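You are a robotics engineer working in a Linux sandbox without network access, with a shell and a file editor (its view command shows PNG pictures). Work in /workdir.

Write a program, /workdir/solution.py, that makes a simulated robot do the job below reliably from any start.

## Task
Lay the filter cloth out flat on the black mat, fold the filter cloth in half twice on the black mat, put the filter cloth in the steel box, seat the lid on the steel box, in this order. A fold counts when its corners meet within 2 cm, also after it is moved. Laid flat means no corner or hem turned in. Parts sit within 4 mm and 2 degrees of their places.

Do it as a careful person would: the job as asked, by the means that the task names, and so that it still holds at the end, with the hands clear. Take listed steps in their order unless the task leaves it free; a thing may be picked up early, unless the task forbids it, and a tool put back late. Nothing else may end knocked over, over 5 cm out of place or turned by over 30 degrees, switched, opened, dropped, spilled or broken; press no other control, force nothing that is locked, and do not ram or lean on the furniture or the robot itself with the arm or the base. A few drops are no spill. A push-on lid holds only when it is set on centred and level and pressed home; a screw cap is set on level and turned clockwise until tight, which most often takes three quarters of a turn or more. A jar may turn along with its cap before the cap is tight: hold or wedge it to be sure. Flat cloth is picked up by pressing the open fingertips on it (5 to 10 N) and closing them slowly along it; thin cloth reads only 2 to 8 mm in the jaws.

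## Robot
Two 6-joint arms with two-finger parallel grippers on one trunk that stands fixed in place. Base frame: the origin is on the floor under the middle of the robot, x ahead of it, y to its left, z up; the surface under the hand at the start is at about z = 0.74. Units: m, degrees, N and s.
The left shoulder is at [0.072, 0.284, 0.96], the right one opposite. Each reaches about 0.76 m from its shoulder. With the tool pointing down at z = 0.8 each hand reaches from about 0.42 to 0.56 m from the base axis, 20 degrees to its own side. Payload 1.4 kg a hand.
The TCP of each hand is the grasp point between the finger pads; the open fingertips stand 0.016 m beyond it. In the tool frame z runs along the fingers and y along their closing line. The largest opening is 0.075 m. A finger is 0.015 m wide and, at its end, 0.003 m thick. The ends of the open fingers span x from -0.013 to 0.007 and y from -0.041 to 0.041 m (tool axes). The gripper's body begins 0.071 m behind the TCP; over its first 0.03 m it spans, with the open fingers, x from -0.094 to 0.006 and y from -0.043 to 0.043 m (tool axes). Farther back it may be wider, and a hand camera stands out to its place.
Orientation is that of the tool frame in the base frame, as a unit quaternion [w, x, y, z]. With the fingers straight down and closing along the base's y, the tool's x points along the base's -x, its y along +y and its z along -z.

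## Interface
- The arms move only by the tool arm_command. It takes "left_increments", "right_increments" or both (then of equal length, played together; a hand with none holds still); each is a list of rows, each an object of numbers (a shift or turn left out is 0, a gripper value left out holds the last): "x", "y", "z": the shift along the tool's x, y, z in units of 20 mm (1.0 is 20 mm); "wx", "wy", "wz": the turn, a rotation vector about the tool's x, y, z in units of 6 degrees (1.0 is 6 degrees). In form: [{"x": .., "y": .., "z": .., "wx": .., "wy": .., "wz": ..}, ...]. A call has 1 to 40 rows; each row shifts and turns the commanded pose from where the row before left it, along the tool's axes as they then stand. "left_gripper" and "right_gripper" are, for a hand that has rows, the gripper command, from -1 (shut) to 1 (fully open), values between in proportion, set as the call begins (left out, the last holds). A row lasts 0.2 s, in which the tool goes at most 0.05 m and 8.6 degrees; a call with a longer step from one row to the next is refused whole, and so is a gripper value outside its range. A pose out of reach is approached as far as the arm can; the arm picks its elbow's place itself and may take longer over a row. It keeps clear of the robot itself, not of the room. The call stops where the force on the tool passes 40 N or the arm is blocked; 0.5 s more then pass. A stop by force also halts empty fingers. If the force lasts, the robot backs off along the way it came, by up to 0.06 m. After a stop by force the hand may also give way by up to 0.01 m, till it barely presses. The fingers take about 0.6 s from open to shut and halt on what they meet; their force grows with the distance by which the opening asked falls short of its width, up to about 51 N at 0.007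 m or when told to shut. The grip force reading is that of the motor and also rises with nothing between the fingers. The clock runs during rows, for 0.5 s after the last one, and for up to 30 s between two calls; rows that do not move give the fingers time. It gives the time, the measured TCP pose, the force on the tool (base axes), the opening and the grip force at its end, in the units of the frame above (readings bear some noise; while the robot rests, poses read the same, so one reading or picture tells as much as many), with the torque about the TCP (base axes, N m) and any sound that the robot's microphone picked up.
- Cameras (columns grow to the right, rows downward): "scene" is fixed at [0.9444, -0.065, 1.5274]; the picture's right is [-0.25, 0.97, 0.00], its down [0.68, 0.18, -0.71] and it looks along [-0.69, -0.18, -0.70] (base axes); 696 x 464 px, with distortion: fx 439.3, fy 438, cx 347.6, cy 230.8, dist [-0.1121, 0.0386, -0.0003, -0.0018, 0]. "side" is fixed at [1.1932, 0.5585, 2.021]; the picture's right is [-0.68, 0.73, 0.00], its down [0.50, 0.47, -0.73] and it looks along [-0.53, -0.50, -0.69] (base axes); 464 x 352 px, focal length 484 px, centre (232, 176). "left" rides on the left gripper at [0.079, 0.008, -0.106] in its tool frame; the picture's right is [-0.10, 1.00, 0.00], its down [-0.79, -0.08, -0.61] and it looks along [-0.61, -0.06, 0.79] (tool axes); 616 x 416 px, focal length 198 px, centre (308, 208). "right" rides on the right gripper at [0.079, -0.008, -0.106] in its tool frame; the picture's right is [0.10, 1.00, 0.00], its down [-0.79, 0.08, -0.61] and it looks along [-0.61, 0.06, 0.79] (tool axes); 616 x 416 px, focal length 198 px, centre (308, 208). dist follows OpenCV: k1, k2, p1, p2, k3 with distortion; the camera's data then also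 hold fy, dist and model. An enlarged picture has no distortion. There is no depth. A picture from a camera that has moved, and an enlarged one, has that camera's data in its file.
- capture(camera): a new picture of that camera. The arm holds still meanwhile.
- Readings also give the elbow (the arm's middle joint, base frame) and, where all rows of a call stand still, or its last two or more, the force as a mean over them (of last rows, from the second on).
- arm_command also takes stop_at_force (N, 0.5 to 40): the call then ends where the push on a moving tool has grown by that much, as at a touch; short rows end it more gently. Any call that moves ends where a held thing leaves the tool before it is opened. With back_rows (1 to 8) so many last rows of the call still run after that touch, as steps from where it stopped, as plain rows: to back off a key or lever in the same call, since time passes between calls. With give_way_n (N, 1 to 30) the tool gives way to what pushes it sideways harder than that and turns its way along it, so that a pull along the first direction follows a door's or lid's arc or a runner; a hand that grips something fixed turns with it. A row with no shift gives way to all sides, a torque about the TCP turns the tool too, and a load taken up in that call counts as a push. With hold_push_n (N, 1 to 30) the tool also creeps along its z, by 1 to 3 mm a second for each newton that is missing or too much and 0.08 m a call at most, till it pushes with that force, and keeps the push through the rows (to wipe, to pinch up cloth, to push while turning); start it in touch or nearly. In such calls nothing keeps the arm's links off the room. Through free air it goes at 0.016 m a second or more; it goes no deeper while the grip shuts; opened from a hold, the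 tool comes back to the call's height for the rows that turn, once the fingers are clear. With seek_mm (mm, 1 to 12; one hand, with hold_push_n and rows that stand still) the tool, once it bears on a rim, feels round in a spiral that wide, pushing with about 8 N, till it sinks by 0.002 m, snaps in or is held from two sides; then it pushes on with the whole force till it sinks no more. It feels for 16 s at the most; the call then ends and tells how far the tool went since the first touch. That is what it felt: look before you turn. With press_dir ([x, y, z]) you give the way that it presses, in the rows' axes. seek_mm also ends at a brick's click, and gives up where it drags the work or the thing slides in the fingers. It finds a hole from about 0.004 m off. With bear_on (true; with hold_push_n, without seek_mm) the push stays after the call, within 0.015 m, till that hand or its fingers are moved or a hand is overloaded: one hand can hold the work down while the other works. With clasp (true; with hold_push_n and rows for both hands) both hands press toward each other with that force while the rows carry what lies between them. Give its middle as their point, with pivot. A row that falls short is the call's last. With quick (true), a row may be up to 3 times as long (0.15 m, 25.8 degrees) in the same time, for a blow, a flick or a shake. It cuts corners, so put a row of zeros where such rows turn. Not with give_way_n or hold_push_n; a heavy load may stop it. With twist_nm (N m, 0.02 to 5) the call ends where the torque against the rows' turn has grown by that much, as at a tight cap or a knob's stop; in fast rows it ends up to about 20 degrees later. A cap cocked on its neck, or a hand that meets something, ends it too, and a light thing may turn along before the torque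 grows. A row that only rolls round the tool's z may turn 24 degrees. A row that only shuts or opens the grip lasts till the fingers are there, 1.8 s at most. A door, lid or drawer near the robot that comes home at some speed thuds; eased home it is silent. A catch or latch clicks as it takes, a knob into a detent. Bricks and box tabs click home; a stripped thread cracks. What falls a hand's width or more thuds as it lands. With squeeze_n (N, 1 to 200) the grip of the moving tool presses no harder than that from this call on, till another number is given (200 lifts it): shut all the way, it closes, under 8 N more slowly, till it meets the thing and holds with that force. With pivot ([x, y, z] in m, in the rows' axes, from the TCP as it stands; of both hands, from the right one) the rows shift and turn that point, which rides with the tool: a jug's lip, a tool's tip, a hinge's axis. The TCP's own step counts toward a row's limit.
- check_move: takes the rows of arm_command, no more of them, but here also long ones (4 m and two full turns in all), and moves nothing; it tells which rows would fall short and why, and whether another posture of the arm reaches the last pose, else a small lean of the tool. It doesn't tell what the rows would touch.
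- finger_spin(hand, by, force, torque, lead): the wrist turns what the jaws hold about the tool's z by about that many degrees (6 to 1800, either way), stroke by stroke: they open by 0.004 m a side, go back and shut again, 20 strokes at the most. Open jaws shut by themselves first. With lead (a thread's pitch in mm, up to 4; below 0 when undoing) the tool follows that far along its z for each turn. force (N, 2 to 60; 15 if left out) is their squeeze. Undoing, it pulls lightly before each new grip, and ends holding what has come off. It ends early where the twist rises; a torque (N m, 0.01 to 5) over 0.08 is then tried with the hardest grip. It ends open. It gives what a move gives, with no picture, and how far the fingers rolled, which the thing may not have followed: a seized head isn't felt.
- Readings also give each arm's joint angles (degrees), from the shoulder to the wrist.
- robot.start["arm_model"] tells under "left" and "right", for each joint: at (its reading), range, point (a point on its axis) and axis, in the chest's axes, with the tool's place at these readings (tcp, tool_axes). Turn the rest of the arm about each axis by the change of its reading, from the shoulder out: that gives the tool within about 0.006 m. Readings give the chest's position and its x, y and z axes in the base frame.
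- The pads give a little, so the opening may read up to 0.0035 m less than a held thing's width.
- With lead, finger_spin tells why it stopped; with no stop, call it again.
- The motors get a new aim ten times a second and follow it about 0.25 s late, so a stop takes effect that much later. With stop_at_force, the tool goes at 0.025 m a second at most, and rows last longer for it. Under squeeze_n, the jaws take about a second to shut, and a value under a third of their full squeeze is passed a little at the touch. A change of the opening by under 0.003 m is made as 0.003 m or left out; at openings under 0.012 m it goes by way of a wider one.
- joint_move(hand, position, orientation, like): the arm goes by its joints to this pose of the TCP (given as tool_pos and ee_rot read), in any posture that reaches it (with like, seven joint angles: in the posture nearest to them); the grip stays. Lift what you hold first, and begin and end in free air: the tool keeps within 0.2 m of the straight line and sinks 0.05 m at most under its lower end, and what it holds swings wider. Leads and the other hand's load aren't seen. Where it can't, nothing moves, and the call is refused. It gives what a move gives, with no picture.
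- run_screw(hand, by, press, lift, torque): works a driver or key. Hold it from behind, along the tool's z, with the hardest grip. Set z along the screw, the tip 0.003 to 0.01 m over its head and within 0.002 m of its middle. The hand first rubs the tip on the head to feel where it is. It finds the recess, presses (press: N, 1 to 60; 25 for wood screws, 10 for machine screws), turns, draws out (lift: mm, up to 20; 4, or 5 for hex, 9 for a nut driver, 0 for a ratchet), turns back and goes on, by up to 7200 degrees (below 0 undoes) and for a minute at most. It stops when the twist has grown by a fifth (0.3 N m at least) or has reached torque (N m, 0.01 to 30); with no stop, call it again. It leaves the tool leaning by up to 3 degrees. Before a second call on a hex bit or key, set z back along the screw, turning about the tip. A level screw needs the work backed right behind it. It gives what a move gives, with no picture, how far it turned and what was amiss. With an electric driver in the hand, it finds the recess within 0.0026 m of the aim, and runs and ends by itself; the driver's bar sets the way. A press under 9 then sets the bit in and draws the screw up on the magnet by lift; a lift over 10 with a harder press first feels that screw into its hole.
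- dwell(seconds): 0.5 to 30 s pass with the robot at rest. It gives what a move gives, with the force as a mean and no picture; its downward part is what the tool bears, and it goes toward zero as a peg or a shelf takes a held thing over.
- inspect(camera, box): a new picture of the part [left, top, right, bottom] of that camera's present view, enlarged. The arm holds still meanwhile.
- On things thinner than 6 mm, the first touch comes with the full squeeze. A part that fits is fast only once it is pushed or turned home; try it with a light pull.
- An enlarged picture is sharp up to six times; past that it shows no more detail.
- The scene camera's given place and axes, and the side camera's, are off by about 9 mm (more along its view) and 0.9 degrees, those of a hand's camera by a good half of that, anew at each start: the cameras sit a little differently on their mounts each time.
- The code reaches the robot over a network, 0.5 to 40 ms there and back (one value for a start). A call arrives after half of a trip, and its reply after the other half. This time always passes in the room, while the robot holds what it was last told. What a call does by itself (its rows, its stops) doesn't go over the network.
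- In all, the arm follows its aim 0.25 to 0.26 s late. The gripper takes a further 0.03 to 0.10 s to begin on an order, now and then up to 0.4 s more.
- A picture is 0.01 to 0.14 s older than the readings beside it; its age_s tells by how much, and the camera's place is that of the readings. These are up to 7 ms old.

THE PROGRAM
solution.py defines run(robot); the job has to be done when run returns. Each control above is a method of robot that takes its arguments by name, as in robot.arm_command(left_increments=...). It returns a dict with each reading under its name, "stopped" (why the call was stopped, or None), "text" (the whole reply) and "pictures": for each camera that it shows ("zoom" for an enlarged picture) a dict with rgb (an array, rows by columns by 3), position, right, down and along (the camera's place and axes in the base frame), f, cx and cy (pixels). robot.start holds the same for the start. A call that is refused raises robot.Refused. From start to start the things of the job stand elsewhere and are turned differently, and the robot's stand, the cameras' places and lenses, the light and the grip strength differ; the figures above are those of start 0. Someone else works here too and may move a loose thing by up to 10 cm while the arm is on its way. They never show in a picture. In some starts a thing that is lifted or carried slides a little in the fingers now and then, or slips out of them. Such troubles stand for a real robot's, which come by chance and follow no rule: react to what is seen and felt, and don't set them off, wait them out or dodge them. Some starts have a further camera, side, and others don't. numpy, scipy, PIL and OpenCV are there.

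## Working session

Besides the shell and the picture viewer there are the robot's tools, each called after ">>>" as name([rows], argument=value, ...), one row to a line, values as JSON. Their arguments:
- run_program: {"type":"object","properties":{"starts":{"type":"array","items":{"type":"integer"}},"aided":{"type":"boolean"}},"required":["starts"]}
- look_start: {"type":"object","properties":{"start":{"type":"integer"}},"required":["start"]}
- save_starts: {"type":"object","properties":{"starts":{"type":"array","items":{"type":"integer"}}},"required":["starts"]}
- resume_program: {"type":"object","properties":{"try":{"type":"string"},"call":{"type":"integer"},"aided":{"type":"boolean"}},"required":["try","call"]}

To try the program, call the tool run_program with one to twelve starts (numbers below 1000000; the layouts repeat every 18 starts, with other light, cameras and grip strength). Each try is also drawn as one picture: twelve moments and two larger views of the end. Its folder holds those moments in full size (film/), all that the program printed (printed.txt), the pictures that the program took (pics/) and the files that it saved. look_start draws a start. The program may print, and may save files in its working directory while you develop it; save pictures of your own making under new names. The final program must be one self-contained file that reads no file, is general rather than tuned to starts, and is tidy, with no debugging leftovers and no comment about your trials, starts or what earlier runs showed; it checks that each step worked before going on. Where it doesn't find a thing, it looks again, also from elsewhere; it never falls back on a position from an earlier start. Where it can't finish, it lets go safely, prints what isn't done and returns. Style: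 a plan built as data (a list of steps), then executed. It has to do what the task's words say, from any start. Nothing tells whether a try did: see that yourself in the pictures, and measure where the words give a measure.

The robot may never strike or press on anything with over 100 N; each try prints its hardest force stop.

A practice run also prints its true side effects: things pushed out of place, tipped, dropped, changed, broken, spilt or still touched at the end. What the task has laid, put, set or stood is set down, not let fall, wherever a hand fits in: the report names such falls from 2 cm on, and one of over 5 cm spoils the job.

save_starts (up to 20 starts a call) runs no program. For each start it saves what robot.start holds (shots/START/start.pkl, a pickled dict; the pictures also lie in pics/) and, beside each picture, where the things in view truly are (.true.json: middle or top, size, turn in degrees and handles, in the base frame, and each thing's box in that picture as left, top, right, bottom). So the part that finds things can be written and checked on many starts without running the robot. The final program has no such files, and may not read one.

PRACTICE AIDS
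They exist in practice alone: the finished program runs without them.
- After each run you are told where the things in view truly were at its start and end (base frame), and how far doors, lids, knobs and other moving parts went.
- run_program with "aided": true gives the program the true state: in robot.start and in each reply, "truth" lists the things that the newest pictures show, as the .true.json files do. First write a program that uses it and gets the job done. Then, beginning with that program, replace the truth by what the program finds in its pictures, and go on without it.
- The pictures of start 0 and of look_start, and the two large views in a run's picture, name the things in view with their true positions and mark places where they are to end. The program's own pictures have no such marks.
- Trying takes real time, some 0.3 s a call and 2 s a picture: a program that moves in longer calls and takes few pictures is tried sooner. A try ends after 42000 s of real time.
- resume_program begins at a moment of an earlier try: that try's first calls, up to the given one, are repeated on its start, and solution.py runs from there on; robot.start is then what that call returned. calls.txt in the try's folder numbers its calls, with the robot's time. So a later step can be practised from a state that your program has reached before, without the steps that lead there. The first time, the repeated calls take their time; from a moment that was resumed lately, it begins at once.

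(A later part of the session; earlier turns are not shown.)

>>> run_program(starts=[236,237,238,239,240,241,242,243,244,245,246,247], aided=false)

```text
start 236: the program ran to its end; ended at 405 s after 318 calls; force stops 0; side effects: none; picture: runs/056_start236/film.png
truly, at the start (base frame, m): filter cloth middle [0.433, 0.255, 0.755], its own corners [[0.466, 0.332, 0.743], [0.505, 0.214, 0.741], [0.466, 0.142, 0.741], [0.308, 0.277, 0.741]], 27% lying open; black mat top [0.53, -0.07, 0.742], turned -90.0 degrees; cloth box top [0.43, -0.387, 0.744], turned -90.0 degrees; steel lid middle [0.683, -0.403, 0.757], turned -105.0 degrees; steel box middle [0.43, -0.387, 0.765], turned -90.0 degrees
truly, at the end (base frame, m): filter cloth middle [0.431, -0.385, 0.749], its own corners [[0.496, -0.302, 0.746], [0.513, -0.309, 0.745], [0.505, -0.308, 0.752], [0.505, -0.303, 0.747]], 26% lying open; black mat top [0.53, -0.07, 0.742], turned -90.0 degrees; cloth box top [0.43, -0.388, 0.744], turned -90.0 degrees; steel lid middle [0.432, -0.39, 0.801], turned -90.0 degrees; steel box middle [0.43, -0.388, 0.765], turned -90.0 degrees

start 237: the program ran to its end; ended at 371 s after 294 calls; force stops 0; side effects: none; picture: runs/056_start237/film.png
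truly, at the start (base frame, m): filter cloth middle [0.426, 0.22, 0.758], its own corners [[0.47, 0.3, 0.743], [0.491, 0.154, 0.742], [0.448, 0.093, 0.743], [0.374, 0.223, 0.744]], 27% lying open; black mat top [0.53, -0.07, 0.742], turned -90.0 degrees; cloth box top [0.43, -0.387, 0.744], turned -90.0 degrees; steel lid middle [0.705, -0.352, 0.758], turned -28.0 degrees; steel box middle [0.43, -0.387, 0.765], turned -90.0 degrees
truly, at the end (base frame, m): filter cloth middle [0.433, -0.389, 0.748], its own corners [[0.502, -0.308, 0.75], [0.51, -0.31, 0.745], [0.506, -0.312, 0.754], [0.507, -0.305, 0.752]], 26% lying open; black mat top [0.53, -0.07, 0.742], turned -90.0 degrees; cloth box top [0.43, -0.387, 0.744], turned -90.0 degrees; steel lid middle [0.431, -0.388, 0.801], turned -1.0 degrees; steel box middle [0.43, -0.387, 0.765], turned -90.0 degrees

start 238: the program ran to its end; ended at 369 s after 280 calls; force stops 0; side effects: none; picture: runs/056_start238/film.png
truly, at the start (base frame, m): filter cloth middle [0.426, 0.224, 0.759], its own corners [[0.469, 0.3, 0.742], [0.477, 0.153, 0.749], [0.457, 0.109, 0.743], [0.357, 0.251, 0.741]], 27% lying open; black mat top [0.53, -0.07, 0.742], turned -90.0 degrees; cloth box top [0.43, -0.387, 0.744], turned -90.0 degrees; steel lid middle [0.706, -0.343, 0.758], turned 3.0 degrees; steel box middle [0.43, -0.387, 0.765], turned -90.0 degrees
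truly, at the end (base frame, m): filter cloth middle [0.432, -0.391, 0.748], its own corners [[0.499, -0.314, 0.746], [0.502, -0.315, 0.745], [0.503, -0.303, 0.754], [0.5, -0.3, 0.755]], 27% lying open; black mat top [0.53, -0.07, 0.742], turned -90.0 degrees; cloth box top [0.43, -0.387, 0.744], turned -90.0 degrees; steel lid middle [0.432, -0.387, 0.801], turned 0.0 degrees; steel box middle [0.43, -0.387, 0.765], turned -90.0 degrees

start 239: the program ran to its end; ended at 446 s after 359 calls; force stops 0; side effects: none; picture: runs/056_start239/film.png
truly, at the start (base frame, m): filter cloth middle [0.428, 0.245, 0.755], its own corners [[0.451, 0.319, 0.742], [0.494, 0.209, 0.741], [0.464, 0.128, 0.743], [0.287, 0.281, 0.741]], 29% lying open; black mat top [0.48, -0.02, 0.742], turned -90.0 degrees; cloth box top [0.38, -0.337, 0.744], turned -90.0 degrees; steel lid middle [0.647, -0.348, 0.757], turned 171.0 degrees; steel box middle [0.38, -0.337, 0.765], turned -90.0 degrees
truly, at the end (base frame, m): filter cloth middle [0.373, -0.345, 0.748], its own corners [[0.448, -0.268, 0.752], [0.448, -0.265, 0.755], [0.438, -0.264, 0.747], [0.44, -0.266, 0.745]], 27% lying open; black mat top [0.48, -0.02, 0.742], turned -90.0 degrees; cloth box top [0.384, -0.341, 0.744], turned -90.0 degrees; steel lid middle [0.385, -0.343, 0.801], turned 180.0 degrees; steel box middle [0.384, -0.341, 0.765], turned -90.0 degrees

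start 240: the program ran to its end; ended at 504 s after 420 calls; force stops 0; side effects: none; picture: runs/056_start240/film.png
truly, at the start (base frame, m): filter cloth middle [0.353, 0.289, 0.758], its own corners [[0.412, 0.364, 0.743], [0.411, 0.233, 0.743], [0.376, 0.162, 0.743], [0.263, 0.355, 0.741]], 29% lying open; black mat top [0.43, 0.03, 0.742], turned -90.0 degrees; cloth box top [0.33, -0.287, 0.744], turned -90.0 degrees; steel lid middle [0.618, -0.231, 0.758], turned -104.0 degrees; steel box middle [0.33, -0.287, 0.765], turned -90.0 degrees
truly, at the end (base frame, m): filter cloth middle [0.314, -0.282, 0.75], its own corners [[0.371, -0.199, 0.747], [0.381, -0.2, 0.745], [0.368, -0.192, 0.755], [0.372, -0.194, 0.757]], 25% lying open; black mat top [0.43, 0.03, 0.742], turned -90.0 degrees; steel lid middle [0.332, -0.285, 0.801], turned -90.0 degrees; steel box middle [0.33, -0.286, 0.765], turned -90.0 degrees

start 241: the program ran to its end; ended at 480 s after 403 calls; force stops 0; side effects: none; picture: runs/056_start241/film.png
truly, at the start (base frame, m): filter cloth middle [0.343, 0.367, 0.756], its own corners [[0.364, 0.458, 0.742], [0.421, 0.341, 0.741], [0.404, 0.249, 0.741], [0.205, 0.378, 0.741]], 30% lying open; black mat top [0.43, 0.03, 0.742], turned -90.0 degrees; cloth box top [0.33, -0.287, 0.744], turned -90.0 degrees; steel lid middle [0.623, -0.29, 0.757], turned -103.0 degrees; steel box middle [0.33, -0.287, 0.765], turned -90.0 degrees
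truly, at the end (base frame, m): filter cloth middle [0.316, -0.287, 0.749], its own corners [[0.393, -0.219, 0.747], [0.392, -0.213, 0.752], [0.384, -0.21, 0.759], [0.393, -0.209, 0.746]], 25% lying open; black mat top [0.43, 0.03, 0.742], turned -90.0 degrees; cloth box top [0.336, -0.284, 0.744], turned -90.0 degrees; steel lid middle [0.338, -0.283, 0.801], turned -90.0 degrees; steel box middle [0.336, -0.284, 0.765], turned -90.0 degrees

start 242: the program ran to its end; ended at 582 s after 481 calls; force stops 0; side effects: none; picture: runs/056_start242/film.png
truly, at the start (base frame, m): filter cloth middle [0.433, 0.312, 0.757], its own corners [[0.473, 0.395, 0.742], [0.509, 0.26, 0.744], [0.479, 0.2, 0.743], [0.339, 0.329, 0.741]], 28% lying open; black mat top [0.48, 0.03, 0.742], turned -90.0 degrees; cloth box top [0.38, -0.287, 0.744], turned -90.0 degrees; steel lid middle [0.678, -0.251, 0.758], turned -132.0 degrees; steel box middle [0.38, -0.287, 0.765], turned -90.0 degrees
truly, at the end (base frame, m): filter cloth middle [0.362, -0.286, 0.748], its own corners [[0.429, -0.211, 0.751], [0.435, -0.22, 0.758], [0.444, -0.214, 0.747], [0.445, -0.21, 0.745]], 25% lying open; black mat top [0.48, 0.03, 0.742], turned -90.0 degrees; cloth box top [0.383, -0.285, 0.744], turned -90.0 degrees; steel lid middle [0.384, -0.283, 0.801], turned -90.0 degrees; steel box middle [0.383, -0.285, 0.765], turned -90.0 degrees

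start 243: the program ran to its end; ended at 506 s after 418 calls; force stops 0; side effects: none; picture: runs/056_start243/film.png
truly, at the start (base frame, m): filter cloth middle [0.445, 0.262, 0.756], its own corners [[0.444, 0.374, 0.742], [0.499, 0.254, 0.782], [0.543, 0.158, 0.743], [0.38, 0.189, 0.743]], 33% lying open; black mat top [0.53, 0.03, 0.742], turned -90.0 degrees; cloth box top [0.43, -0.287, 0.744], turned -90.0 degrees; steel lid middle [0.73, -0.211, 0.758], turned -68.0 degrees; steel box middle [0.43, -0.287, 0.765], turned -90.0 degrees
truly, at the end (base frame, m): filter cloth middle [0.412, -0.291, 0.75], its own corners [[0.479, -0.215, 0.748], [0.483, -0.212, 0.745], [0.483, -0.214, 0.757], [0.488, -0.22, 0.76]], 26% lying open; black mat top [0.53, 0.03, 0.742], turned -90.0 degrees; cloth box top [0.432, -0.287, 0.744], turned -90.0 degrees; steel lid middle [0.434, -0.289, 0.801], turned -90.0 degrees; steel box middle [0.432, -0.287, 0.765], turned -90.0 degrees

start 244: the program ran to its end; ended at 590 s after 407 calls; force stops 0; side effects: none; picture: runs/056_start244/film.png
truly, at the start (base frame, m): filter cloth middle [0.313, 0.327, 0.757], its own corners [[0.341, 0.419, 0.743], [0.387, 0.277, 0.741], [0.375, 0.209, 0.743], [0.198, 0.303, 0.741]], 27% lying open; black mat top [0.43, 0.03, 0.742], turned -90.0 degrees; cloth box top [0.33, -0.287, 0.744], turned -90.0 degrees; steel lid middle [0.639, -0.255, 0.758], turned 104.0 degrees; steel box middle [0.33, -0.287, 0.765], turned -90.0 degrees
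truly, at the end (base frame, m): filter cloth middle [0.429, 0.058, 0.744], its own corners [[0.284, -0.116, 0.747], [0.257, 0.202, 0.747], [0.57, 0.231, 0.75], [0.593, -0.077, 0.761]], 99% lying open; black mat top [0.43, 0.03, 0.742], turned -90.0 degrees; cloth box top [0.191, -0.278, 0.03], turned -25.0 degrees; steel lid middle [0.639, -0.255, 0.758], turned 104.0 degrees

start 245: the program ran to its end; ended at 437 s after 343 calls; force stops 0; side effects: none; picture: runs/056_start245/film.png
truly, at the start (base frame, m): filter cloth middle [0.369, 0.231, 0.762], its own corners [[0.409, 0.295, 0.741], [0.392, 0.155, 0.743], [0.39, 0.112, 0.743], [0.322, 0.284, 0.741]], 23% lying open; black mat top [0.43, -0.02, 0.742], turned -90.0 degrees; cloth box top [0.33, -0.337, 0.744], turned -90.0 degrees; steel lid middle [0.581, -0.254, 0.758], turned -78.0 degrees; steel box middle [0.33, -0.337, 0.765], turned -90.0 degrees
truly, at the end (base frame, m): filter cloth middle [0.337, -0.343, 0.75], its own corners [[0.411, -0.263, 0.753], [0.406, -0.257, 0.756], [0.401, -0.266, 0.747], [0.412, -0.266, 0.745]], 26% lying open; black mat top [0.43, -0.02, 0.742], turned -90.0 degrees; steel lid middle [0.345, -0.34, 0.801], turned -90.0 degrees; steel box middle [0.343, -0.338, 0.765], turned -90.0 degrees

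start 246: the program ran to its end; ended at 339 s after 265 calls; force stops 0; side effects: none; picture: runs/056_start246/film.png
truly, at the start (base frame, m): filter cloth middle [0.421, 0.213, 0.758], its own corners [[0.411, 0.322, 0.744], [0.511, 0.198, 0.753], [0.506, 0.154, 0.751], [0.361, 0.16, 0.743]], 28% lying open; black mat top [0.48, -0.02, 0.742], turned -90.0 degrees; cloth box top [0.38, -0.337, 0.744], turned -90.0 degrees; steel lid middle [0.667, -0.355, 0.757], turned -13.0 degrees; steel box middle [0.38, -0.337, 0.765], turned -90.0 degrees
truly, at the end (base frame, m): filter cloth middle [0.389, -0.343, 0.749], its own corners [[0.463, -0.262, 0.747], [0.454, -0.271, 0.757], [0.466, -0.273, 0.75], [0.474, -0.27, 0.749]], 26% lying open; black mat top [0.48, -0.02, 0.742], turned -90.0 degrees; cloth box top [0.383, -0.337, 0.744], turned -90.0 degrees; steel lid middle [0.384, -0.338, 0.801], turned 0.0 degrees; steel box middle [0.383, -0.337, 0.765], turned -90.0 degrees

start 247: the program ran to its end; ended at 555 s after 471 calls; force stops 0; side effects: none; picture: runs/056_start247/film.png
truly, at the start (base frame, m): filter cloth middle [0.429, 0.252, 0.758], its own corners [[0.464, 0.34, 0.743], [0.502, 0.197, 0.741], [0.467, 0.133, 0.743], [0.354, 0.272, 0.741]], 25% lying open; black mat top [0.48, -0.02, 0.742], turned -90.0 degrees; cloth box top [0.38, -0.337, 0.744], turned -90.0 degrees; steel lid middle [0.643, -0.302, 0.758], turned -8.0 degrees; steel box middle [0.38, -0.337, 0.765], turned -90.0 degrees
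truly, at the end (base frame, m): filter cloth middle [0.379, -0.344, 0.749], its own corners [[0.464, -0.281, 0.749], [0.462, -0.278, 0.749], [0.469, -0.292, 0.76], [0.466, -0.286, 0.754]], 26% lying open; black mat top [0.48, -0.02, 0.742], turned -90.0 degrees; cloth box top [0.382, -0.337, 0.744], turned -90.0 degrees; steel lid middle [0.384, -0.336, 0.801], turned 0.0 degrees; steel box middle [0.382, -0.337, 0.765], turned -90.0 degrees
```

```bash
cd /workdir && cat runs/056_start244/notes.txt | cut -c1-220 | head -150
```

```text
[12 13s] #### find the box and the lid 1
[19 16s] knob [952, 934, 658, 613, 573]
[19 16s] box score 3.456
[19 16s]    things [209, -285] 0.008 [-100, -318]
[26 23s] == area 0.0268
[26 23s] box score 3.395
[26 23s]    things [209, -285] 0.008 [-100, -318]
[26 23s] #### spread the cloth out 1
[31 35s]  miss [3, 3]
[31 35s] press l [-56. 179.] in 140 face -130 tilt 0 z-2 off 3,3 F9 step 1.3 |
[33 38s]   swept w20 lag -2 z-1.7
[45 60s] == area 0.0311
[45 60s] box score 3.447
[45 60s]    things [209, -285] 0.008 [-100, -318]
[45 60s] #### spread the cloth out 2
[45 60s] hem cost 7.831
[51 71s]  miss [-4, -2] [-4, 1]
[51 71s] press l [-116.  206.] in -35 face 55 tilt 0 z-2 off -4,-2 F8 step 1.3 | press r [  44. -132.] in 62 face -28 tilt 0 z-1 off -4,1 F11 step 1.3 |
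[54 75s]   swept w75 lag 7 z-1.2 w20 lag 3 z0.8
[59 86s] taut 0.380 flips [np.False_, np.False_] [-10, -17]
[60 91s] == laid w22 w20
[69 98s] == area 0.0539
[69 98s] box score 3.379
[69 98s]    things [209, -285] 0.008 [-100, -318]
[69 98s] #### spread the cloth out 3
[69 98s] hem cost 2.499
[75 108s]  miss [4, -3] [1, 2]
[75 108s] press l [91. 41.] in -179 face -89 tilt 14 z1 off 4,-3 F8 step 1.3 | press r [ -61. -183.] in 105 face 15 tilt 0 z-1 off 1,2 F9 step 1.3 |
[77 111s]   swept w22 lag 5 z1.4 w18 lag 3 z-0.8
[82 122s] taut 0.293 flips [np.True_, np.True_] [44, 30]
[83 127s] == laid w22 w18
[92 134s] == area 0.1034
[92 134s] box score 3.379
[92 134s]    things [209, -285] 0.008 [-100, -318]
[92 134s] quad sides [325, 315, 327, 322] bulge [7, 2, 6, 3] blunt [8, 0, 4, 8] angle [94, 102, 93, 81]
[92 134s] quad sides [325, 315, 327, 322] bulge [7, 2, 6, 3] blunt [8, 0, 4, 8] angle [94, 102, 93, 81]
[96 134s]    TIP 93 [-153, 174] [742, -670] blunt 7.9 [2, 1, 1, 3]
[100 134s]    TIP 97 [172, 180] [-759, -651] blunt 0.0 [6, 5, 3, 1]
[104 134s]    TIP 101 [172, -135] [-711, 704] blunt 4.0 [0, 0, 1, 1]
[108 134s]    TIP 105 [-154, -148] [678, 735] blunt 7.6 [2, 1, 1, 2]
[108 134s] quad sides [325, 315, 327, 322] bulge [7, 2, 6, 3] blunt [8, 0, 4, 8] angle [94, 102, 93, 81]
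[108 134s] shape [324, 327] fill 2.045
[108 134s] quad sides [325, 315, 327, 322] bulge [7, 2, 6, 3] blunt [8, 0, 4, 8] angle [94, 102, 93, 81]
[108 134s] #### fold the cloth in half 1
[108 134s]   limp True False hem -1 plans 1
[113 147s]  miss [6, -4]
[114 147s]    line l [-2, -2]
[117 151s]  miss [2, -1]
[118 151s]    line l [0, -2]
[121 155s]  miss [-1, 0]
[122 155s]    line l [-1, 1]
[122 155s] press l [175.  27.] in -89 face 1 tilt 36 z2 off -1,1 F16 step 0.0 |
[124 160s]   swept w22 lag 3 z1.2
[131 173s]  miss [-1, -1]
[132 173s]    line r [1, -3]
[135 176s]  miss [0, 0]
[136 176s]    line r [0, 0]
[136 176s] press r [-151.   20.] in 91 face 1 tilt 6 z1 off -0,-0 F14 step 0.0 |
[138 181s]   swept w22 lag -1 z1.3
[141 187s]   span [292, 301]
[141 187s] == hanging w22 w22
[142 191s] == laid w22 w22
[148 200s]  miss [0, 0]
[149 201s]    drawn [1, 2, 3]
[150 202s]    drawn [2, 3, 2]
[151 204s]    drawn [3, 3, 3]
[152 205s]    drawn [5, 3, 3]
[153 206s]    drawn [7, 3, 4]
[161 211s] == area 0.0503
[161 211s] box score 3.434
[161 211s]    things [209, -285] 0.008 [-100, -318]
[161 211s] shape [163, 326] fill 0.995
[161 211s] shape [163, 326] fill 1.989
[161 211s] shape [163, 326] fill 0.995
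[161 211s] #### fold the cloth in half again 1
[161 211s] fold plan 2.631 [-133, 78] [-137, -42]
[167 222s]  miss [4, -4] [-1, 4]
[170 226s]  miss [2, -5]
[170 226s] press l [174. 102.] in -135 face -45 tilt 28 z1 off 2,-5 F8 step 2.4 | press r [175. -59.] in 135 face 45 tilt 38 z4 off -1,4 F8 step 2.4 |
[172 230s]   swept w22 lag 0 z1.8 w26 lag 5 z5.0
[175 234s]    LEFT pic175 share 0.00
[180 241s]   FLAP excess [-3, -1] pulls [0, 0] [0]
[189 254s] == area 0.0243
[189 254s] box score 3.447
[189 254s]    things [209, -285] 0.008 [-100, -318]
[189 254s] shape [156, 160] fill 0.961
[189 254s] shape [156, 160] fill 0.961
[189 254s] #### put the cloth in the box 1
[194 264s]  miss [4, 2]
[194 264s] press r [ -3. 107.] in -45 face 45 tilt 22 z1 off 4,2 F12 step 0.0 |
[196 272s]   swept w31 lag -1 z1.0
[197 273s]   stop [29, 72, 35] facing 10 roll -33 tilt 20 short 0
[197 273s]   stop [68, 41, 35] facing -6 roll -45 tilt 21 short 0
[197 273s]   stop [96, 0, 35] facing -22 roll -56 tilt 19 short 0
[197 273s]   stop [118, -45, 35] facing -35 roll -63 tilt 17 short 0
[197 273s]   stop [132, -93, 35] facing -48 roll -71 tilt 14 short 0
[197 273s]   stop [128, -143, 35] facing -67 roll -84 tilt 7 short 0
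[197 273s]   stop [105, -187, 46] facing -84 roll -96 tilt 0 short 0
[197 273s]   stop [71, -224, 65] facing -100 roll -104 tilt 0 short 0
[197 273s]   stop [29, -250, 75] facing -114 roll -103 tilt 0 short 0
[197 273s]   stop [-13, -277, 75] facing -123 roll -102 tilt 0 short 0
[197 273s]   stop [-55, -305, 63] facing -129 roll -101 tilt 0 short 0
[197 273s]   stop [-96, -333, 51] facing -133 roll -100 tilt 0 short 0
[197 273s]   stop [-135, -364, 32] facing -134 roll -99 tilt 0 short 0
[197 273s]   stop [-173, -397, 13] facing -136 roll -111 tilt 23 short 0
[201 288s] !! heard: thud
[206 293s] == area 0.0247
[206 293s] box score 1.891
[206 293s]    things [209, -285] 0.008 [-100, -318]
[206 293s] boxed [170, 203, 206, 148] [39, 0, 20, 41]
[206 293s] creases 1005
[206 293s] shape [158, 164] fill 0.978
[206 293s] shape [158, 164] fill 0.978
[206 293s] shape [158, 164] fill 0.489
[206 293s] shape [158, 164] fill 0.489
[206 293s] #### spread the cloth out 4
[211 304s]  miss [4, 3]
[211 304s] press r [-160. -238.] in -39 face 51 tilt 30 z2 off 4,3 F15 step 1.3 |
[213 308s]   swept w24 lag -4 z1.6
[225 334s] == area 0.0151
[225 334s] box score 1.976
[225 334s]    things [209, -285] 0.008 [-100, -318]
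[225 334s] #### spread the cloth out 5
[230 344s]  miss [1, 2]
[230 344s] press l [-113. -152.] in 68 face -22 tilt 6 z1 off 1,2 F8 step 1.3 |
[232 348s]   swept w33 lag 1 z1.0
[244 371s] == area 0.0200
[244 371s] box score 1.953
[244 371s]    things [209, -285] 0.008 [-100, -318]
[244 371s] #### spread the cloth out 6
[249 381s]  miss [-4, 1]
[249 381s] press l [-160.  124.] in 15 face -75 tilt 0 z-2 off -4,1 F8 step 1.3 |
[251 384s]   swept w22 lag 7 z-1.7
[263 405s] == area 0.0325
[263 405s] box score 1.796
[263 405s]    things [209, -285] 0.008 [-100, -318]
[263 405s] #### spread the cloth out 7
[263 405s] hem cost inf
[268 415s]  miss [-2, 4]
[268 415s] press l [-107.  145.] in 32 face -58 tilt 0 z-3 off -2,4 F8 step 1.3 |
[270 419s]   swept w24 lag 6 z-2.6
[282 438s] == area 0.0358
[282 438s] box score 1.971
[282 438s]    things [209, -285] 0.008 [-100, -318]
[282 438s] #### spread the cloth out 8
[282 438s] hem cost 7.129
[288 449s]  miss [-5, 1] [0, 2]
[288 449s] press l [-143.  201.] in -16 face 74 tilt 0 z-3 off -5,1 F8 step 1.3 | press r [154. -29.] in 115 face 25 tilt 36 z2 off -0,2 F8 step 1.3 |
[290 453s]   swept w24 lag 6 z-2.6 w18 lag 3 z2.0
[296 467s] taut 0.426 flips [np.False_, np.False_] [-29, -70]
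```

View /workdir/runs/056_start244/film.png

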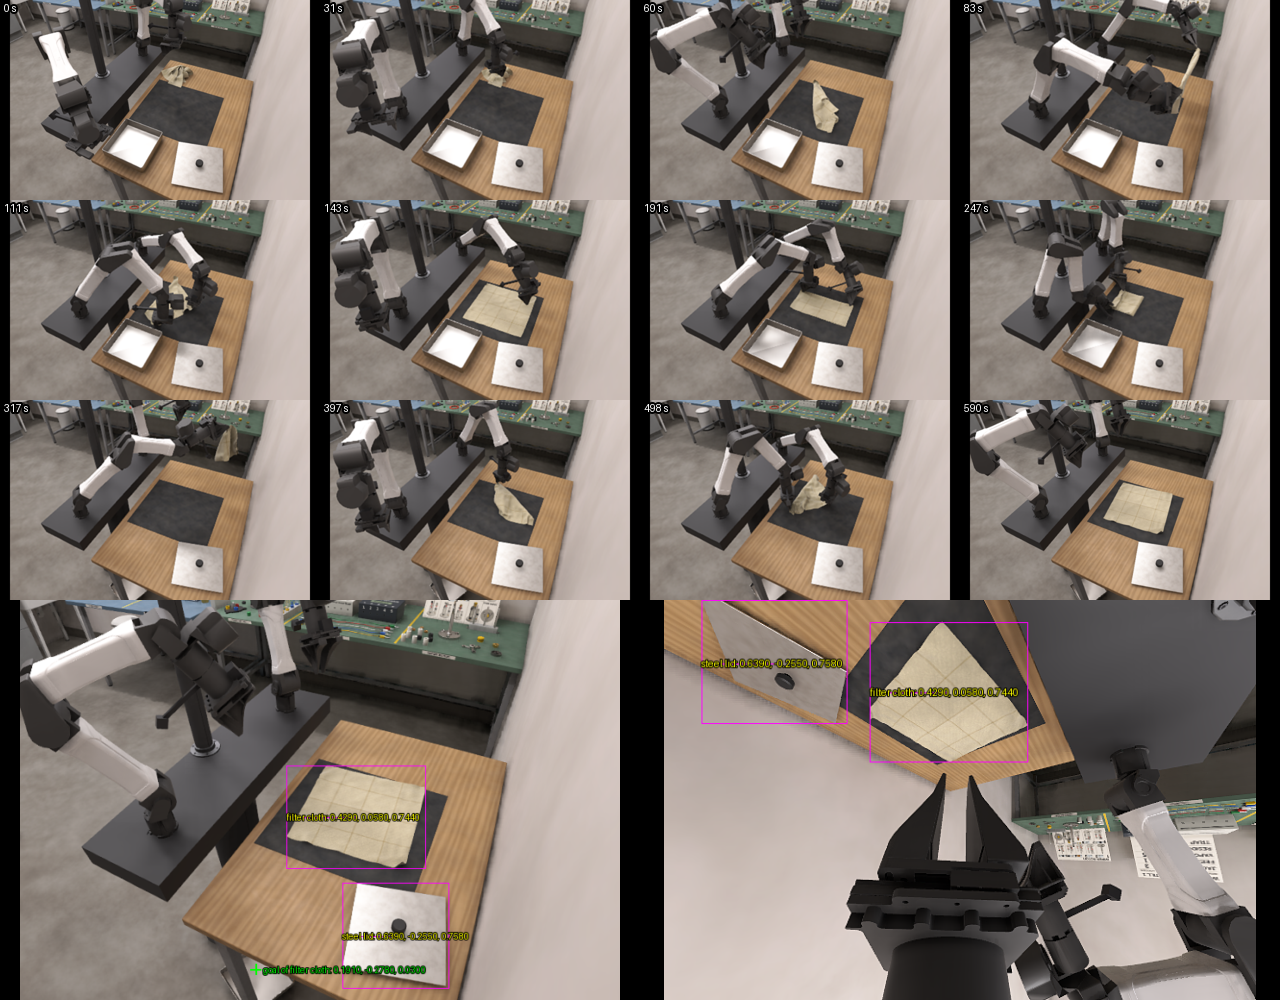

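```bash
cd /workdir && cat src/i_box.py && sed -n 1,60p dev/load.py && ls runs/056_start244 runs/056_start244/film && sed -n 185,210p runs/056_start244/calls.txt | cut -c1-260
```

```text
# ---------------------------------------------------------------- into the box

TOW_LENGTH = 0.15
TOW_STEER = rad(60)
TOW_END = np.array([0.105, 0.003])


def towing(xy, lie, box, way):
    """The stops of a towed corner that bring the cloth round, like a trailer, and in along this diagonal of the box."""
    stops, across = [], left_of(way)
    end = box.middle + TOW_END @ [way, across]
    while (along := (xy - end) @ way) < 0 and len(stops) < 240:
        off, tail = abs((xy - end) @ across), (xy - TOW_LENGTH * direction(lie) - end) @ across
        ahead = min(along + 0.06, 0.01 if off < 0.064 else -0.2 - off / 2)
        target = end + ahead * way - 0.55 * tail * np.clip(-(along + 0.06) / 0.1, 0, 1) * across
        steer = np.clip(wrap(heading(target - xy) - lie), -TOW_STEER, TOW_STEER)
        xy, lie = xy + 0.005 * direction(lie + steer), lie + np.sin(steer) * 0.005 / TOW_LENGTH
        height = np.interp(along, [-0.2, -0.1, 0], [0.075, 0.05, 0.012]) - np.interp(box.outside(xy), [0.05, 0.13], [0, 0.04])
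        stops.append((at(xy, height), lie + 0.3 * steer))
    return stops[::-10][::-1]


def box_cloth(job):
    """Take the folded cloth by its closed corner, and tow it over the mat and the rim into the box."""
    rig, box, hand = job.rig, job.box, job.rig.right
    corner = folded_corners(job)[2 if job.hem_side > 0 else 1]
    options = scoop_options(hand, corner, 1, (0,), (0,), Straddle)
    grip = next((grip for grip in options if direction(grip.facing) @ corner.inward < 0), None)
    if not grip or not take(rig, [grip], 0.02):
        raise Failed('the folded cloth cannot be taken')
    way = heading(-job.site.ahead - job.site.left)
    route, job.berth = [hand.q], box
    for tip, facing in towing(grip.pinch, grip.facing, box, direction(way + wrap(box.yaw + np.pi / 4 - way, np.pi / 2))):
        roll = np.clip(wrap(facing - hand.outward(tip)), -rad(108), rad(108))
        route.append(hand.reach(tip, grip_axes(hand.outward(tip) + roll), route[-1]))
        note('  stop', tip - [0, 0, MAT_Z], f'facing {np.degrees(facing):.0f} roll {np.degrees(route[-1][5]):.0f} tilt {np.degrees(np.arccos(min(1,-hand.pose(route[-1])[1][2,2]))):.0f} short {norm(hand.pose(route[-1])[0]-tip)*1e3:.0f}')
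    if not rig.line({hand: route[1:]}, speed=0.12) or hand.width < HOLDING:
        raise Spoilt('the cloth was lost on the way')
    stage_tow(-1, grip)
    let_go(rig, [hand], 0.02)


def rumpled(view, box):
    """The area of sharp shadows on the cloth round the box's middle, as far as the view shows it over the rim."""
    xy = box.middle + Grid((-0.055, -0.055), (0.055, 0.055), 0.001).xy @ about_z(-box.yaw)[:2, :2]
    pixels = view.project(np.dstack([xy, np.full(xy.shape[:2], MAT_Z + 0.01)]))
    shown = (view.inside(pixels) & (view.sample(np.uint8(cloth_pixels(view) & ~view.hidden), pixels) > 0)
             & (box.outside(view.on_plane(pixels, MAT_Z + BOX_RIM + 0.005)) < -0.008))
    shown = cv2.erode(cv2.morphologyEx(np.uint8(shown), cv2.MORPH_CLOSE, disc(5)), disc(6)) > 0
    light = cv2.GaussianBlur(view.sample(view.logs[..., 0], pixels), (0, 0), 1)
    return (shown & (cv2.morphologyEx(light, cv2.MORPH_GRADIENT, disc(3)) > 0.12)).sum() * 0.001 ** 2


def boxed(job):
    """Whether the box has stayed put, and the cloth shows smooth in its opening and nowhere outside it."""
    if not job.berth or norm(job.box.middle - job.berth.middle) > 0.02:
        return False
    grid = Grid(job.box.middle - 0.2, job.box.middle + 0.2, 0.002)
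    beyond = job.box.outside(grid.xy)
    shown = [grid.draw(view, cloth_pixels(view) & ~view.hidden, MAT_Z + BOX_RIM) > 0.5 for view in job.views]
    inside, outside = ([(cloth & part).sum() * grid.step ** 2 for cloth in shown] for part in (beyond < 0, beyond > 0.005))
    note('boxed', np.array(inside) * 10, np.array(outside) * 10)
    creases = sum(rumpled(view, job.box) for view in job.views if view.camera == 'right')
    note('creases', round(creases * 1e6))
    return max(inside) > 0.008 and min(sorted(outside)[-2:]) < 0.0004 and creases < 0.0003
import sys,pickle,json,time,glob
for f in sorted(glob.glob('/workdir/src/[a-y]_*.py')): exec(compile(open(f).read(),f,'exec'))
np.set_printoptions(precision=3,suppress=True,linewidth=200)
class Log:
    """views of a logged run"""
    def __init__(s,name):
        s.D=pickle.load(open(f'/workdir/runs/{name}/log.pkl','rb')); s.log=s.D['log']; s.by={e['n']:e for e in s.log}
    def survey(s,n):
        k=min(k for k in s.D['states'] if k>=n); sv=Survey.__new__(Survey); sv.__dict__.update(pickle.loads(s.D['states'][k]['survey'])); sv.fixed={k:{**v,'rgb':np.zeros(v['rgb'],np.uint8)} for k,v in getattr(sv,'fixed',{}).items()}; return sv
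    def pics(s): return [(e['n'],e['name'],e['args']['camera']) for e in s.log if e['name'] in('capture','inspect')]
    def view(s,n,register=True):
        e=s.by[n]; cam=e['args']['camera']; p=dict(next(iter(e['reply']['pictures'].values())))
        p['rgb']=cv2.imdecode(np.frombuffer(p['rgb'],np.uint8),1)[:,:,::-1]
        sv=s.survey(n); v=sv.view(cam,p)
        if cam in HANDS and register:
            if e['name']=='capture': v.registered=sv.register(v)
            else:
                m=max(k for k,nm,c in s.pics() if k<n and nm=='capture' and c==cam); w=s.view(m); v.place,v.axes=w.place,w.axes
        v.hidden=s.rig(n,sv).hidden(v)
        return v
    def rig(s,n,sv=None):
        st=dict(s.D['start'])
        for e in s.log:
            if e['n']<=n: st.update({k:v for k,v in e['reply'].items() if k.startswith(('left_','right_'))})
        r=type('R',(),dict(start=st)); return Rig(r,sv or s.survey(n))
    def looks(s):
        'groups of pictures taken without a move between'
        out=[];cur=[]
        for e in s.log:
            if e['name'] in('capture','inspect'): cur.append(e['n'])
            elif cur: out.append(cur);cur=[]
        return out+([cur] if cur else [])
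    def rounds(s):
        return [ns for ns in s.looks() if s.by[ns[0]]['name']=='inspect' and s.by[ns[-1]]['name']=='capture' and len(ns)>=3]
    def corners(s,ns):
        T=next((t for t in map(s.truth,ns) if t),None); return None if T is None else s.to_mat(T['own_corners'])
    def truth(s,n,name='filter cloth'):
        T=s.by[n]['reply'].get('truth') or []; return next((t for t in T if t['name']==name),None)
    def to_mat(s,p):
        m=s.D['extra']['mat'] if s.D.get('extra') else next(t for t in s.D['start']['truth'] if t['name']=='black mat')
        return (np.array(p,float)-[m['top'][0],m['top'][1],0])@about_z(rad(m['yaw']+90))
def sheet(ims,cols,out='/workdir/dev/t.png',w=None):
    if w: ims=[cv2.resize(i,(w,int(round(w*i.shape[0]/i.shape[1]))),interpolation=cv2.INTER_AREA) for i in ims]
    H=max(i.shape[0] for i in ims); W=max(i.shape[1] for i in ims)
    ims=[np.pad(i,((0,H-i.shape[0]),(0,W-i.shape[1]),(0,0))) for i in ims]
    while len(ims)%cols: ims.append(np.zeros_like(ims[0]))
    cv2.imwrite(out,np.vstack([np.hstack(ims[k:k+cols]) for k in range(0,len(ims),cols)])[:,:,::-1])
def top(v,o=None,C=None,low=(-.26,-.24),high=(.24,.46),cs=True):
    g=TABLE_GRID; im=np.ascontiguousarray(g.draw(v,v.rgb,MAT_Z+.001).astype(np.uint8))
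    P=lambda p:tuple(int(round(k)) for k in g.cell(p)[::-1])
    if o is not None and len(o.points):
        cv2.polylines(im,[np.int32(np.round(g.cell(o.points)[:,::-1]))],True,(0,255,0),1)
        for c in (o.corners if cs else []):
            cv2.line(im,P(c.xy),P(c.xy+.02*c.inward),(0,255,255),1); cv2.putText(im,f'{c.doubt:.0f}',P(c.xy-.015*c.inward),0,.45,(255,255,0) if c.doubt<4 else (0,200,255))
    if C is not None:
        for i,p in enumerate(C): cv2.circle(im,P(p),4,(255,0,0),1)
    a,b=g.cell(low).astype(int),g.cell(high).astype(int)
    return np.ascontiguousarray(im[a[0]:b[0],a[1]:b[1]])
def cached(o):
    out=[]
runs/056_start244:
calls.txt
film
film.png
log.pkl
notes.txt
pics
printed.txt
solution.py

runs/056_start244/film:
00_0s.png
01_31s.png
02_60s.png
03_83s.png
04_111s.png
05_143s.png
06_191s.png
07_247s.png
08_317s.png
09_397s.png
10_498s.png
11_590s.png
185 254.1 s capture
186 254.1 s inspect
187 254.2 s inspect
188 254.2 s inspect
189 254.2 s inspect
190 259.5 s arm_command
191 259.5 s capture
192 261.6 s arm_command
193 262.7 s arm_command
194 264.1 s arm_command
195 265.0 s arm_command
196 272.1 s arm_command
197 273.3 s arm_command
198 282.7 s arm_command
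199 285.2 s arm_command
200 286.3 s arm_command
201 288.2 s arm_command
202 293.1 s arm_command
203 293.1 s capture
204 293.2 s capture
205 293.3 s inspect
206 293.4 s inspect
207 299.4 s arm_command
208 299.4 s capture
209 301.4 s arm_command
210 302.6 s arm_command
```

```bash
cd /workdir && for s in 236 237 238 239 240 241 242 243 245 246 247; do echo "=== $s"; grep -E "####|PRINT|!!|UNDONE|Trace|FLAP|limp|END|boxed" runs/056_start$s/notes.txt | cut -c1-170; done
```

```text
=== 236
[12 13s] #### find the box and the lid 1
[26 23s] #### spread the cloth out 1
[46 58s] #### spread the cloth out 2
[70 98s] #### spread the cloth out 3
[92 137s] #### spread the cloth out 4
[107 170s] !! left hand out of reach, approached as far as the arm can: row 1 (row 1: the arm can't take that pose from this posture; short by 0
[132 176s] #### lay its corners flat 1
[166 204s] #### fold the cloth in half 1
[166 204s]   limp False False hem 1 plans 1
[222 283s] #### fold the cloth in half again 1
[238 308s]   FLAP excess [1, -2] pulls [1, 0] [0]
[247 316s] #### put the cloth in the box 1
[266 355s] boxed [112, 265, 233, 306] [0, 0, 0, 0]
[266 355s] #### seat the lid on the box 1
[318 405s]    END [-99, -321] [0.2 0.3] -0.0d z0.1 sl[0.2 0.2]
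[318 405s] LEFT UNDONE []
=== 237
[12 14s] #### find the box and the lid 1
[26 23s] #### spread the cloth out 1
[45 58s] #### spread the cloth out 2
[67 95s] #### spread the cloth out 3
[108 135s] #### lay its corners flat 1
[142 164s] #### fold the cloth in half 1
[142 164s]   limp False False hem 1 plans 1
[195 243s] #### fold the cloth in half again 1
[214 274s]   FLAP excess [10, 10] pulls [16, 15] [0]
[219 278s]   FLAP excess [-3, 0] pulls [0, 0] [0]
[228 286s] #### put the cloth in the box 1
[244 321s] boxed [127, 252, 219, 226] [0, 0, 1, 0]
[244 321s] #### seat the lid on the box 1
[294 370s]    END [-99, -319] [0.2 1.1] 0.2d z1.1 sl[0.1 0.1]
[294 370s] LEFT UNDONE []
=== 238
[12 13s] #### find the box and the lid 1
[26 23s] #### spread the cloth out 1
[45 59s] #### spread the cloth out 2
[68 97s] #### spread the cloth out 3
[110 140s] #### fold the cloth in half 1
[110 140s]   limp False False hem 1 plans 1
[167 223s] #### fold the cloth in half again 1
[183 249s]   FLAP excess [8, 5] pulls [12, 9] [8]
[188 254s]   FLAP excess [0, -1] pulls [0, 0] [0]
[189 256s] !! right hand out of reach, approached as far as the arm can: row 1 (row 1: the arm can't take that pose from this posture; short by 
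[198 264s] #### put the cloth in the box 1
[214 298s] boxed [174, 285, 303, 284] [2, 0, 0, 0]
[214 298s] #### seat the lid on the box 1
[224 310s] PRINT seat the lid on the box: the lid is not in the hand
[232 318s] #### seat the lid on the box 2
[280 368s]    END [-98, -318] [-0.1  0.2] 0.1d z-0.0 sl[-0.   0.1]
[280 368s] LEFT UNDONE []
=== 239
[12 14s] #### find the box and the lid 1
[26 23s] #### spread the cloth out 1
[45 57s] #### spread the cloth out 2
[69 95s] #### spread the cloth out 3
[95 139s] #### spread the cloth out 4
[136 178s] #### lay its corners flat 1
[170 206s] #### fold the cloth in half 1
[170 206s]   limp False False hem 1 plans 1
[223 281s] #### fold the cloth in half again 1
[238 306s]   FLAP excess [9, 5] pulls [14, 9] [6]
[243 310s]   FLAP excess [-3, -4] pulls [0, 0] [0]
[244 312s] !! left hand out of reach, approached as far as the arm can: row 1 (row 1: the arm can't take that pose from this posture; short by 0
[253 319s] #### put the cloth in the box 1
[269 353s] boxed [177, 220, 328, 334] [0, 0, 0, 0]
[269 353s] #### seat the lid on the box 1
[280 365s] PRINT seat the lid on the box: the lid is not in the hand
[288 373s] #### seat the lid on the box 2
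[300 389s] !! stopped in row 6 (right hand): the held thing left the tool; the commanded pose is now the measured one
[300 389s] PRINT seat the lid on the box: the lid is not in the hand
[308 397s] #### seat the lid on the box 3
[359 445s]    END [-95, -323] [0.1 0.1] -0.0d z0.5 sl[ 0. -0.]
[359 445s] LEFT UNDONE []
=== 240
[12 13s] #### find the box and the lid 1
[26 24s] #### make room for the cloth 1
[50 51s] #### spread the cloth out 1
[69 88s] #### spread the cloth out 2
[95 129s] #### spread the cloth out 3
[138 171s] #### turn the cloth the right way 1
[181 216s] #### lay its corners flat 1
[215 244s] #### fold the cloth in half 1
[215 244s]   limp True False hem -1 plans 1
[271 325s] #### fold the cloth in half again 1
[288 352s]   FLAP excess [10, 7] pulls [16, 11] [0]
[291 354s]   FLAP excess [2, 2] pulls [3, 4] [0]
[301 368s] #### put the cloth in the box 1
[321 411s] boxed [199, 131, 260, 186] [0, 0, 0, 0]
[321 411s] #### seat the lid on the box 1
[370 458s]    END [-98, -319] [-0.1  0.7] 0.1d z0.2 sl[-0.5  0. ]
[370 458s] #### seat the lid on the box 2
[420 504s]    END [-98, -315] [-0.3  0.5] 0.1d z0.5 sl[-0.1 -0.3]
[420 504s] LEFT UNDONE []
=== 241
[12 14s] #### find the box and the lid 1
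[26 24s] #### spread the cloth out 1
[45 58s] #### spread the cloth out 2
[67 95s] #### spread the cloth out 3
[68 100s] !! left hand out of reach, approached as far as the arm can: row 12 (row 12: the arm would meet the other arm; short by 0.005 m and 0
[76 104s] #### spread the cloth out 4
[90 135s] !! left hand out of reach, approached as far as the arm can: row 1 (row 1: the arm can't take that pose from this posture; short by 0
[115 141s] #### lay its corners flat 1
[149 170s] #### lay its corners flat 2
[183 199s] #### lay its corners flat 3
[221 238s] #### fold the cloth in half 1
[221 238s]   limp True False hem -1 plans 1
[284 328s] #### fold the cloth in half again 1
[300 354s]   FLAP excess [2, 2] pulls [4, 4] [8]
[305 359s]   FLAP excess [3, 0] pulls [5, 1] [0]
[317 370s] #### put the cloth in the box 1
[334 409s] boxed [209, 147, 295, 201] [0, 0, 0, 0]
[334 409s] #### seat the lid on the box 1
[343 419s] PRINT seat the lid on the box: the lid is not in the hand
[351 427s] #### seat the lid on the box 2
[403 479s]    END [-92, -314] [-0.2  0.2] -0.0d z0.2 sl[-0.  -0.2]
[403 479s] LEFT UNDONE []
=== 242
[12 14s] #### find the box and the lid 1
[26 23s] #### spread the cloth out 1
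[45 57s] #### spread the cloth out 2
[73 102s] #### spread the cloth out 3
[116 162s] #### spread the cloth out 4
[138 200s] #### spread the cloth out 5
[176 237s] #### lay its corners flat 1
[210 265s] #### turn the cloth the right way 1
[248 303s] #### lay its corners flat 2
[282 332s] #### fold the cloth in half 1
[282 332s]   limp True False hem -1 plans 1
[330 403s] #### fold the cloth in half again 1
[345 430s]   FLAP excess [3, 1] pulls [5, 2] [0]
[350 433s]   FLAP excess [-1, -1] pulls [0, 0] [0]
[359 442s] #### put the cloth in the box 1
[379 485s] boxed [179, 183, 287, 300] [0, 0, 0, 0]
[379 485s] #### seat the lid on the box 1
[431 536s]    END [-98, -324] [-0.4  1.3] 0.1d z0.1 sl[ 0.  -0.4]
[431 536s] #### seat the lid on the box 2
[481 582s]    END [-96, -314] [-0.2  0.4] 0.1d z0.6 sl[-0.  -0.1]
[481 582s] LEFT UNDONE []
=== 243
[12 13s] #### find the box and the lid 1
[26 23s] #### spread the cloth out 1
[45 58s] #### spread the cloth out 2
[68 96s] #### spread the cloth out 3
[106 136s] #### lay its corners flat 1
[140 165s] #### turn the cloth the right way 1
[178 205s] #### turn the cloth the right way 2
[230 264s] #### lay its corners flat 2
[264 293s] #### fold the cloth in half 1
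[264 293s]   limp True False hem -1 plans 1
[318 372s] #### fold the cloth in half again 1
[334 400s]   FLAP excess [9, 4] pulls [14, 6] [0]
[339 404s]   FLAP excess [5, 1] pulls [7, 2] [0]
[351 416s] #### put the cloth in the box 1
[368 455s] boxed [202, 202, 304, 270] [0, 0, 0, 0]
[368 455s] #### seat the lid on the box 1
[418 505s]    END [-96, -321] [-0.3  0.8] 0.0d z0.5 sl[-0.1 -0.3]
[418 505s] LEFT UNDONE []
=== 245
[12 14s] #### find the box and the lid 1
[26 23s] #### make room for the cloth 1
[50 50s] #### spread the cloth out 1
[69 87s] #### spread the cloth out 2
[97 132s] #### spread the cloth out 3
[122 170s] #### spread the cloth out 4
[161 212s] #### lay its corners flat 1
[198 244s] #### fold the cloth in half 1
[198 244s]   limp False False hem 1 plans 1
[243 312s] #### fold the cloth in half again 1
[261 340s]   FLAP excess [10, 8] pulls [15, 12] [0]
[266 344s]   FLAP excess [0, 0] pulls [0, 0] [0]
[275 352s] #### put the cloth in the box 1
[294 390s] boxed [245, 169, 286, 221] [0, 0, 0, 0]
[294 390s] #### seat the lid on the box 1
[343 437s]    END [-86, -318] [ 0.2 -1.8] -0.1d z-0.8 sl[ 0.1 -0.1]
[343 437s] LEFT UNDONE []
=== 246
[12 14s] #### find the box and the lid 1
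[26 23s] #### spread the cloth out 1
[48 61s] #### spread the cloth out 2
[71 97s] #### spread the cloth out 3
[89 134s] !! right hand out of reach, approached as far as the arm can: row 1 (row 1: the arm can't take that pose from this posture; short by 
[114 140s] #### fold the cloth in half 1
[114 140s]   limp False False hem 1 plans 1
[166 215s] #### fold the cloth in half again 1
[185 245s]   FLAP excess [3, -13] pulls [5, 0] [0]
[189 248s]   FLAP excess [2, -15] pulls [4, 0] [0]
[199 257s] #### put the cloth in the box 1
[215 291s] boxed [294, 274, 296, 67] [0, 0, 0, 0]
[215 291s] #### seat the lid on the box 1
[265 339s]    END [-96, -319] [-0.3  0.1] 0.1d z0.2 sl[0.  0.3]
[265 339s] LEFT UNDONE []
=== 247
[12 14s] #### find the box and the lid 1
[26 23s] #### spread the cloth out 1
[45 57s] #### spread the cloth out 2
[88 109s] #### spread the cloth out 3
[112 148s] #### spread the cloth out 4
[134 183s] #### spread the cloth out 5
[172 219s] #### lay its corners flat 1
[206 247s] #### lay its corners flat 2
[240 275s] #### lay its corners flat 3
[278 314s] #### lay its corners flat 4
[312 342s] #### fold the cloth in half 1
[312 342s]   limp True False hem -1 plans 1
[372 426s] #### fold the cloth in half again 1
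[388 451s]   FLAP excess [3, 5] pulls [5, 8] [0]
[393 455s]   FLAP excess [-2, 1] pulls [0, 2] [0]
[402 464s] #### put the cloth in the box 1
[422 507s] boxed [173, 239, 273, 278] [0, 0, 0, 0]
[422 507s] #### seat the lid on the box 1
[471 554s]    END [-96, -316] [-0.2  0.1] 0.1d z0.2 sl[-0. -0.]
[471 554s] LEFT UNDONE []
```

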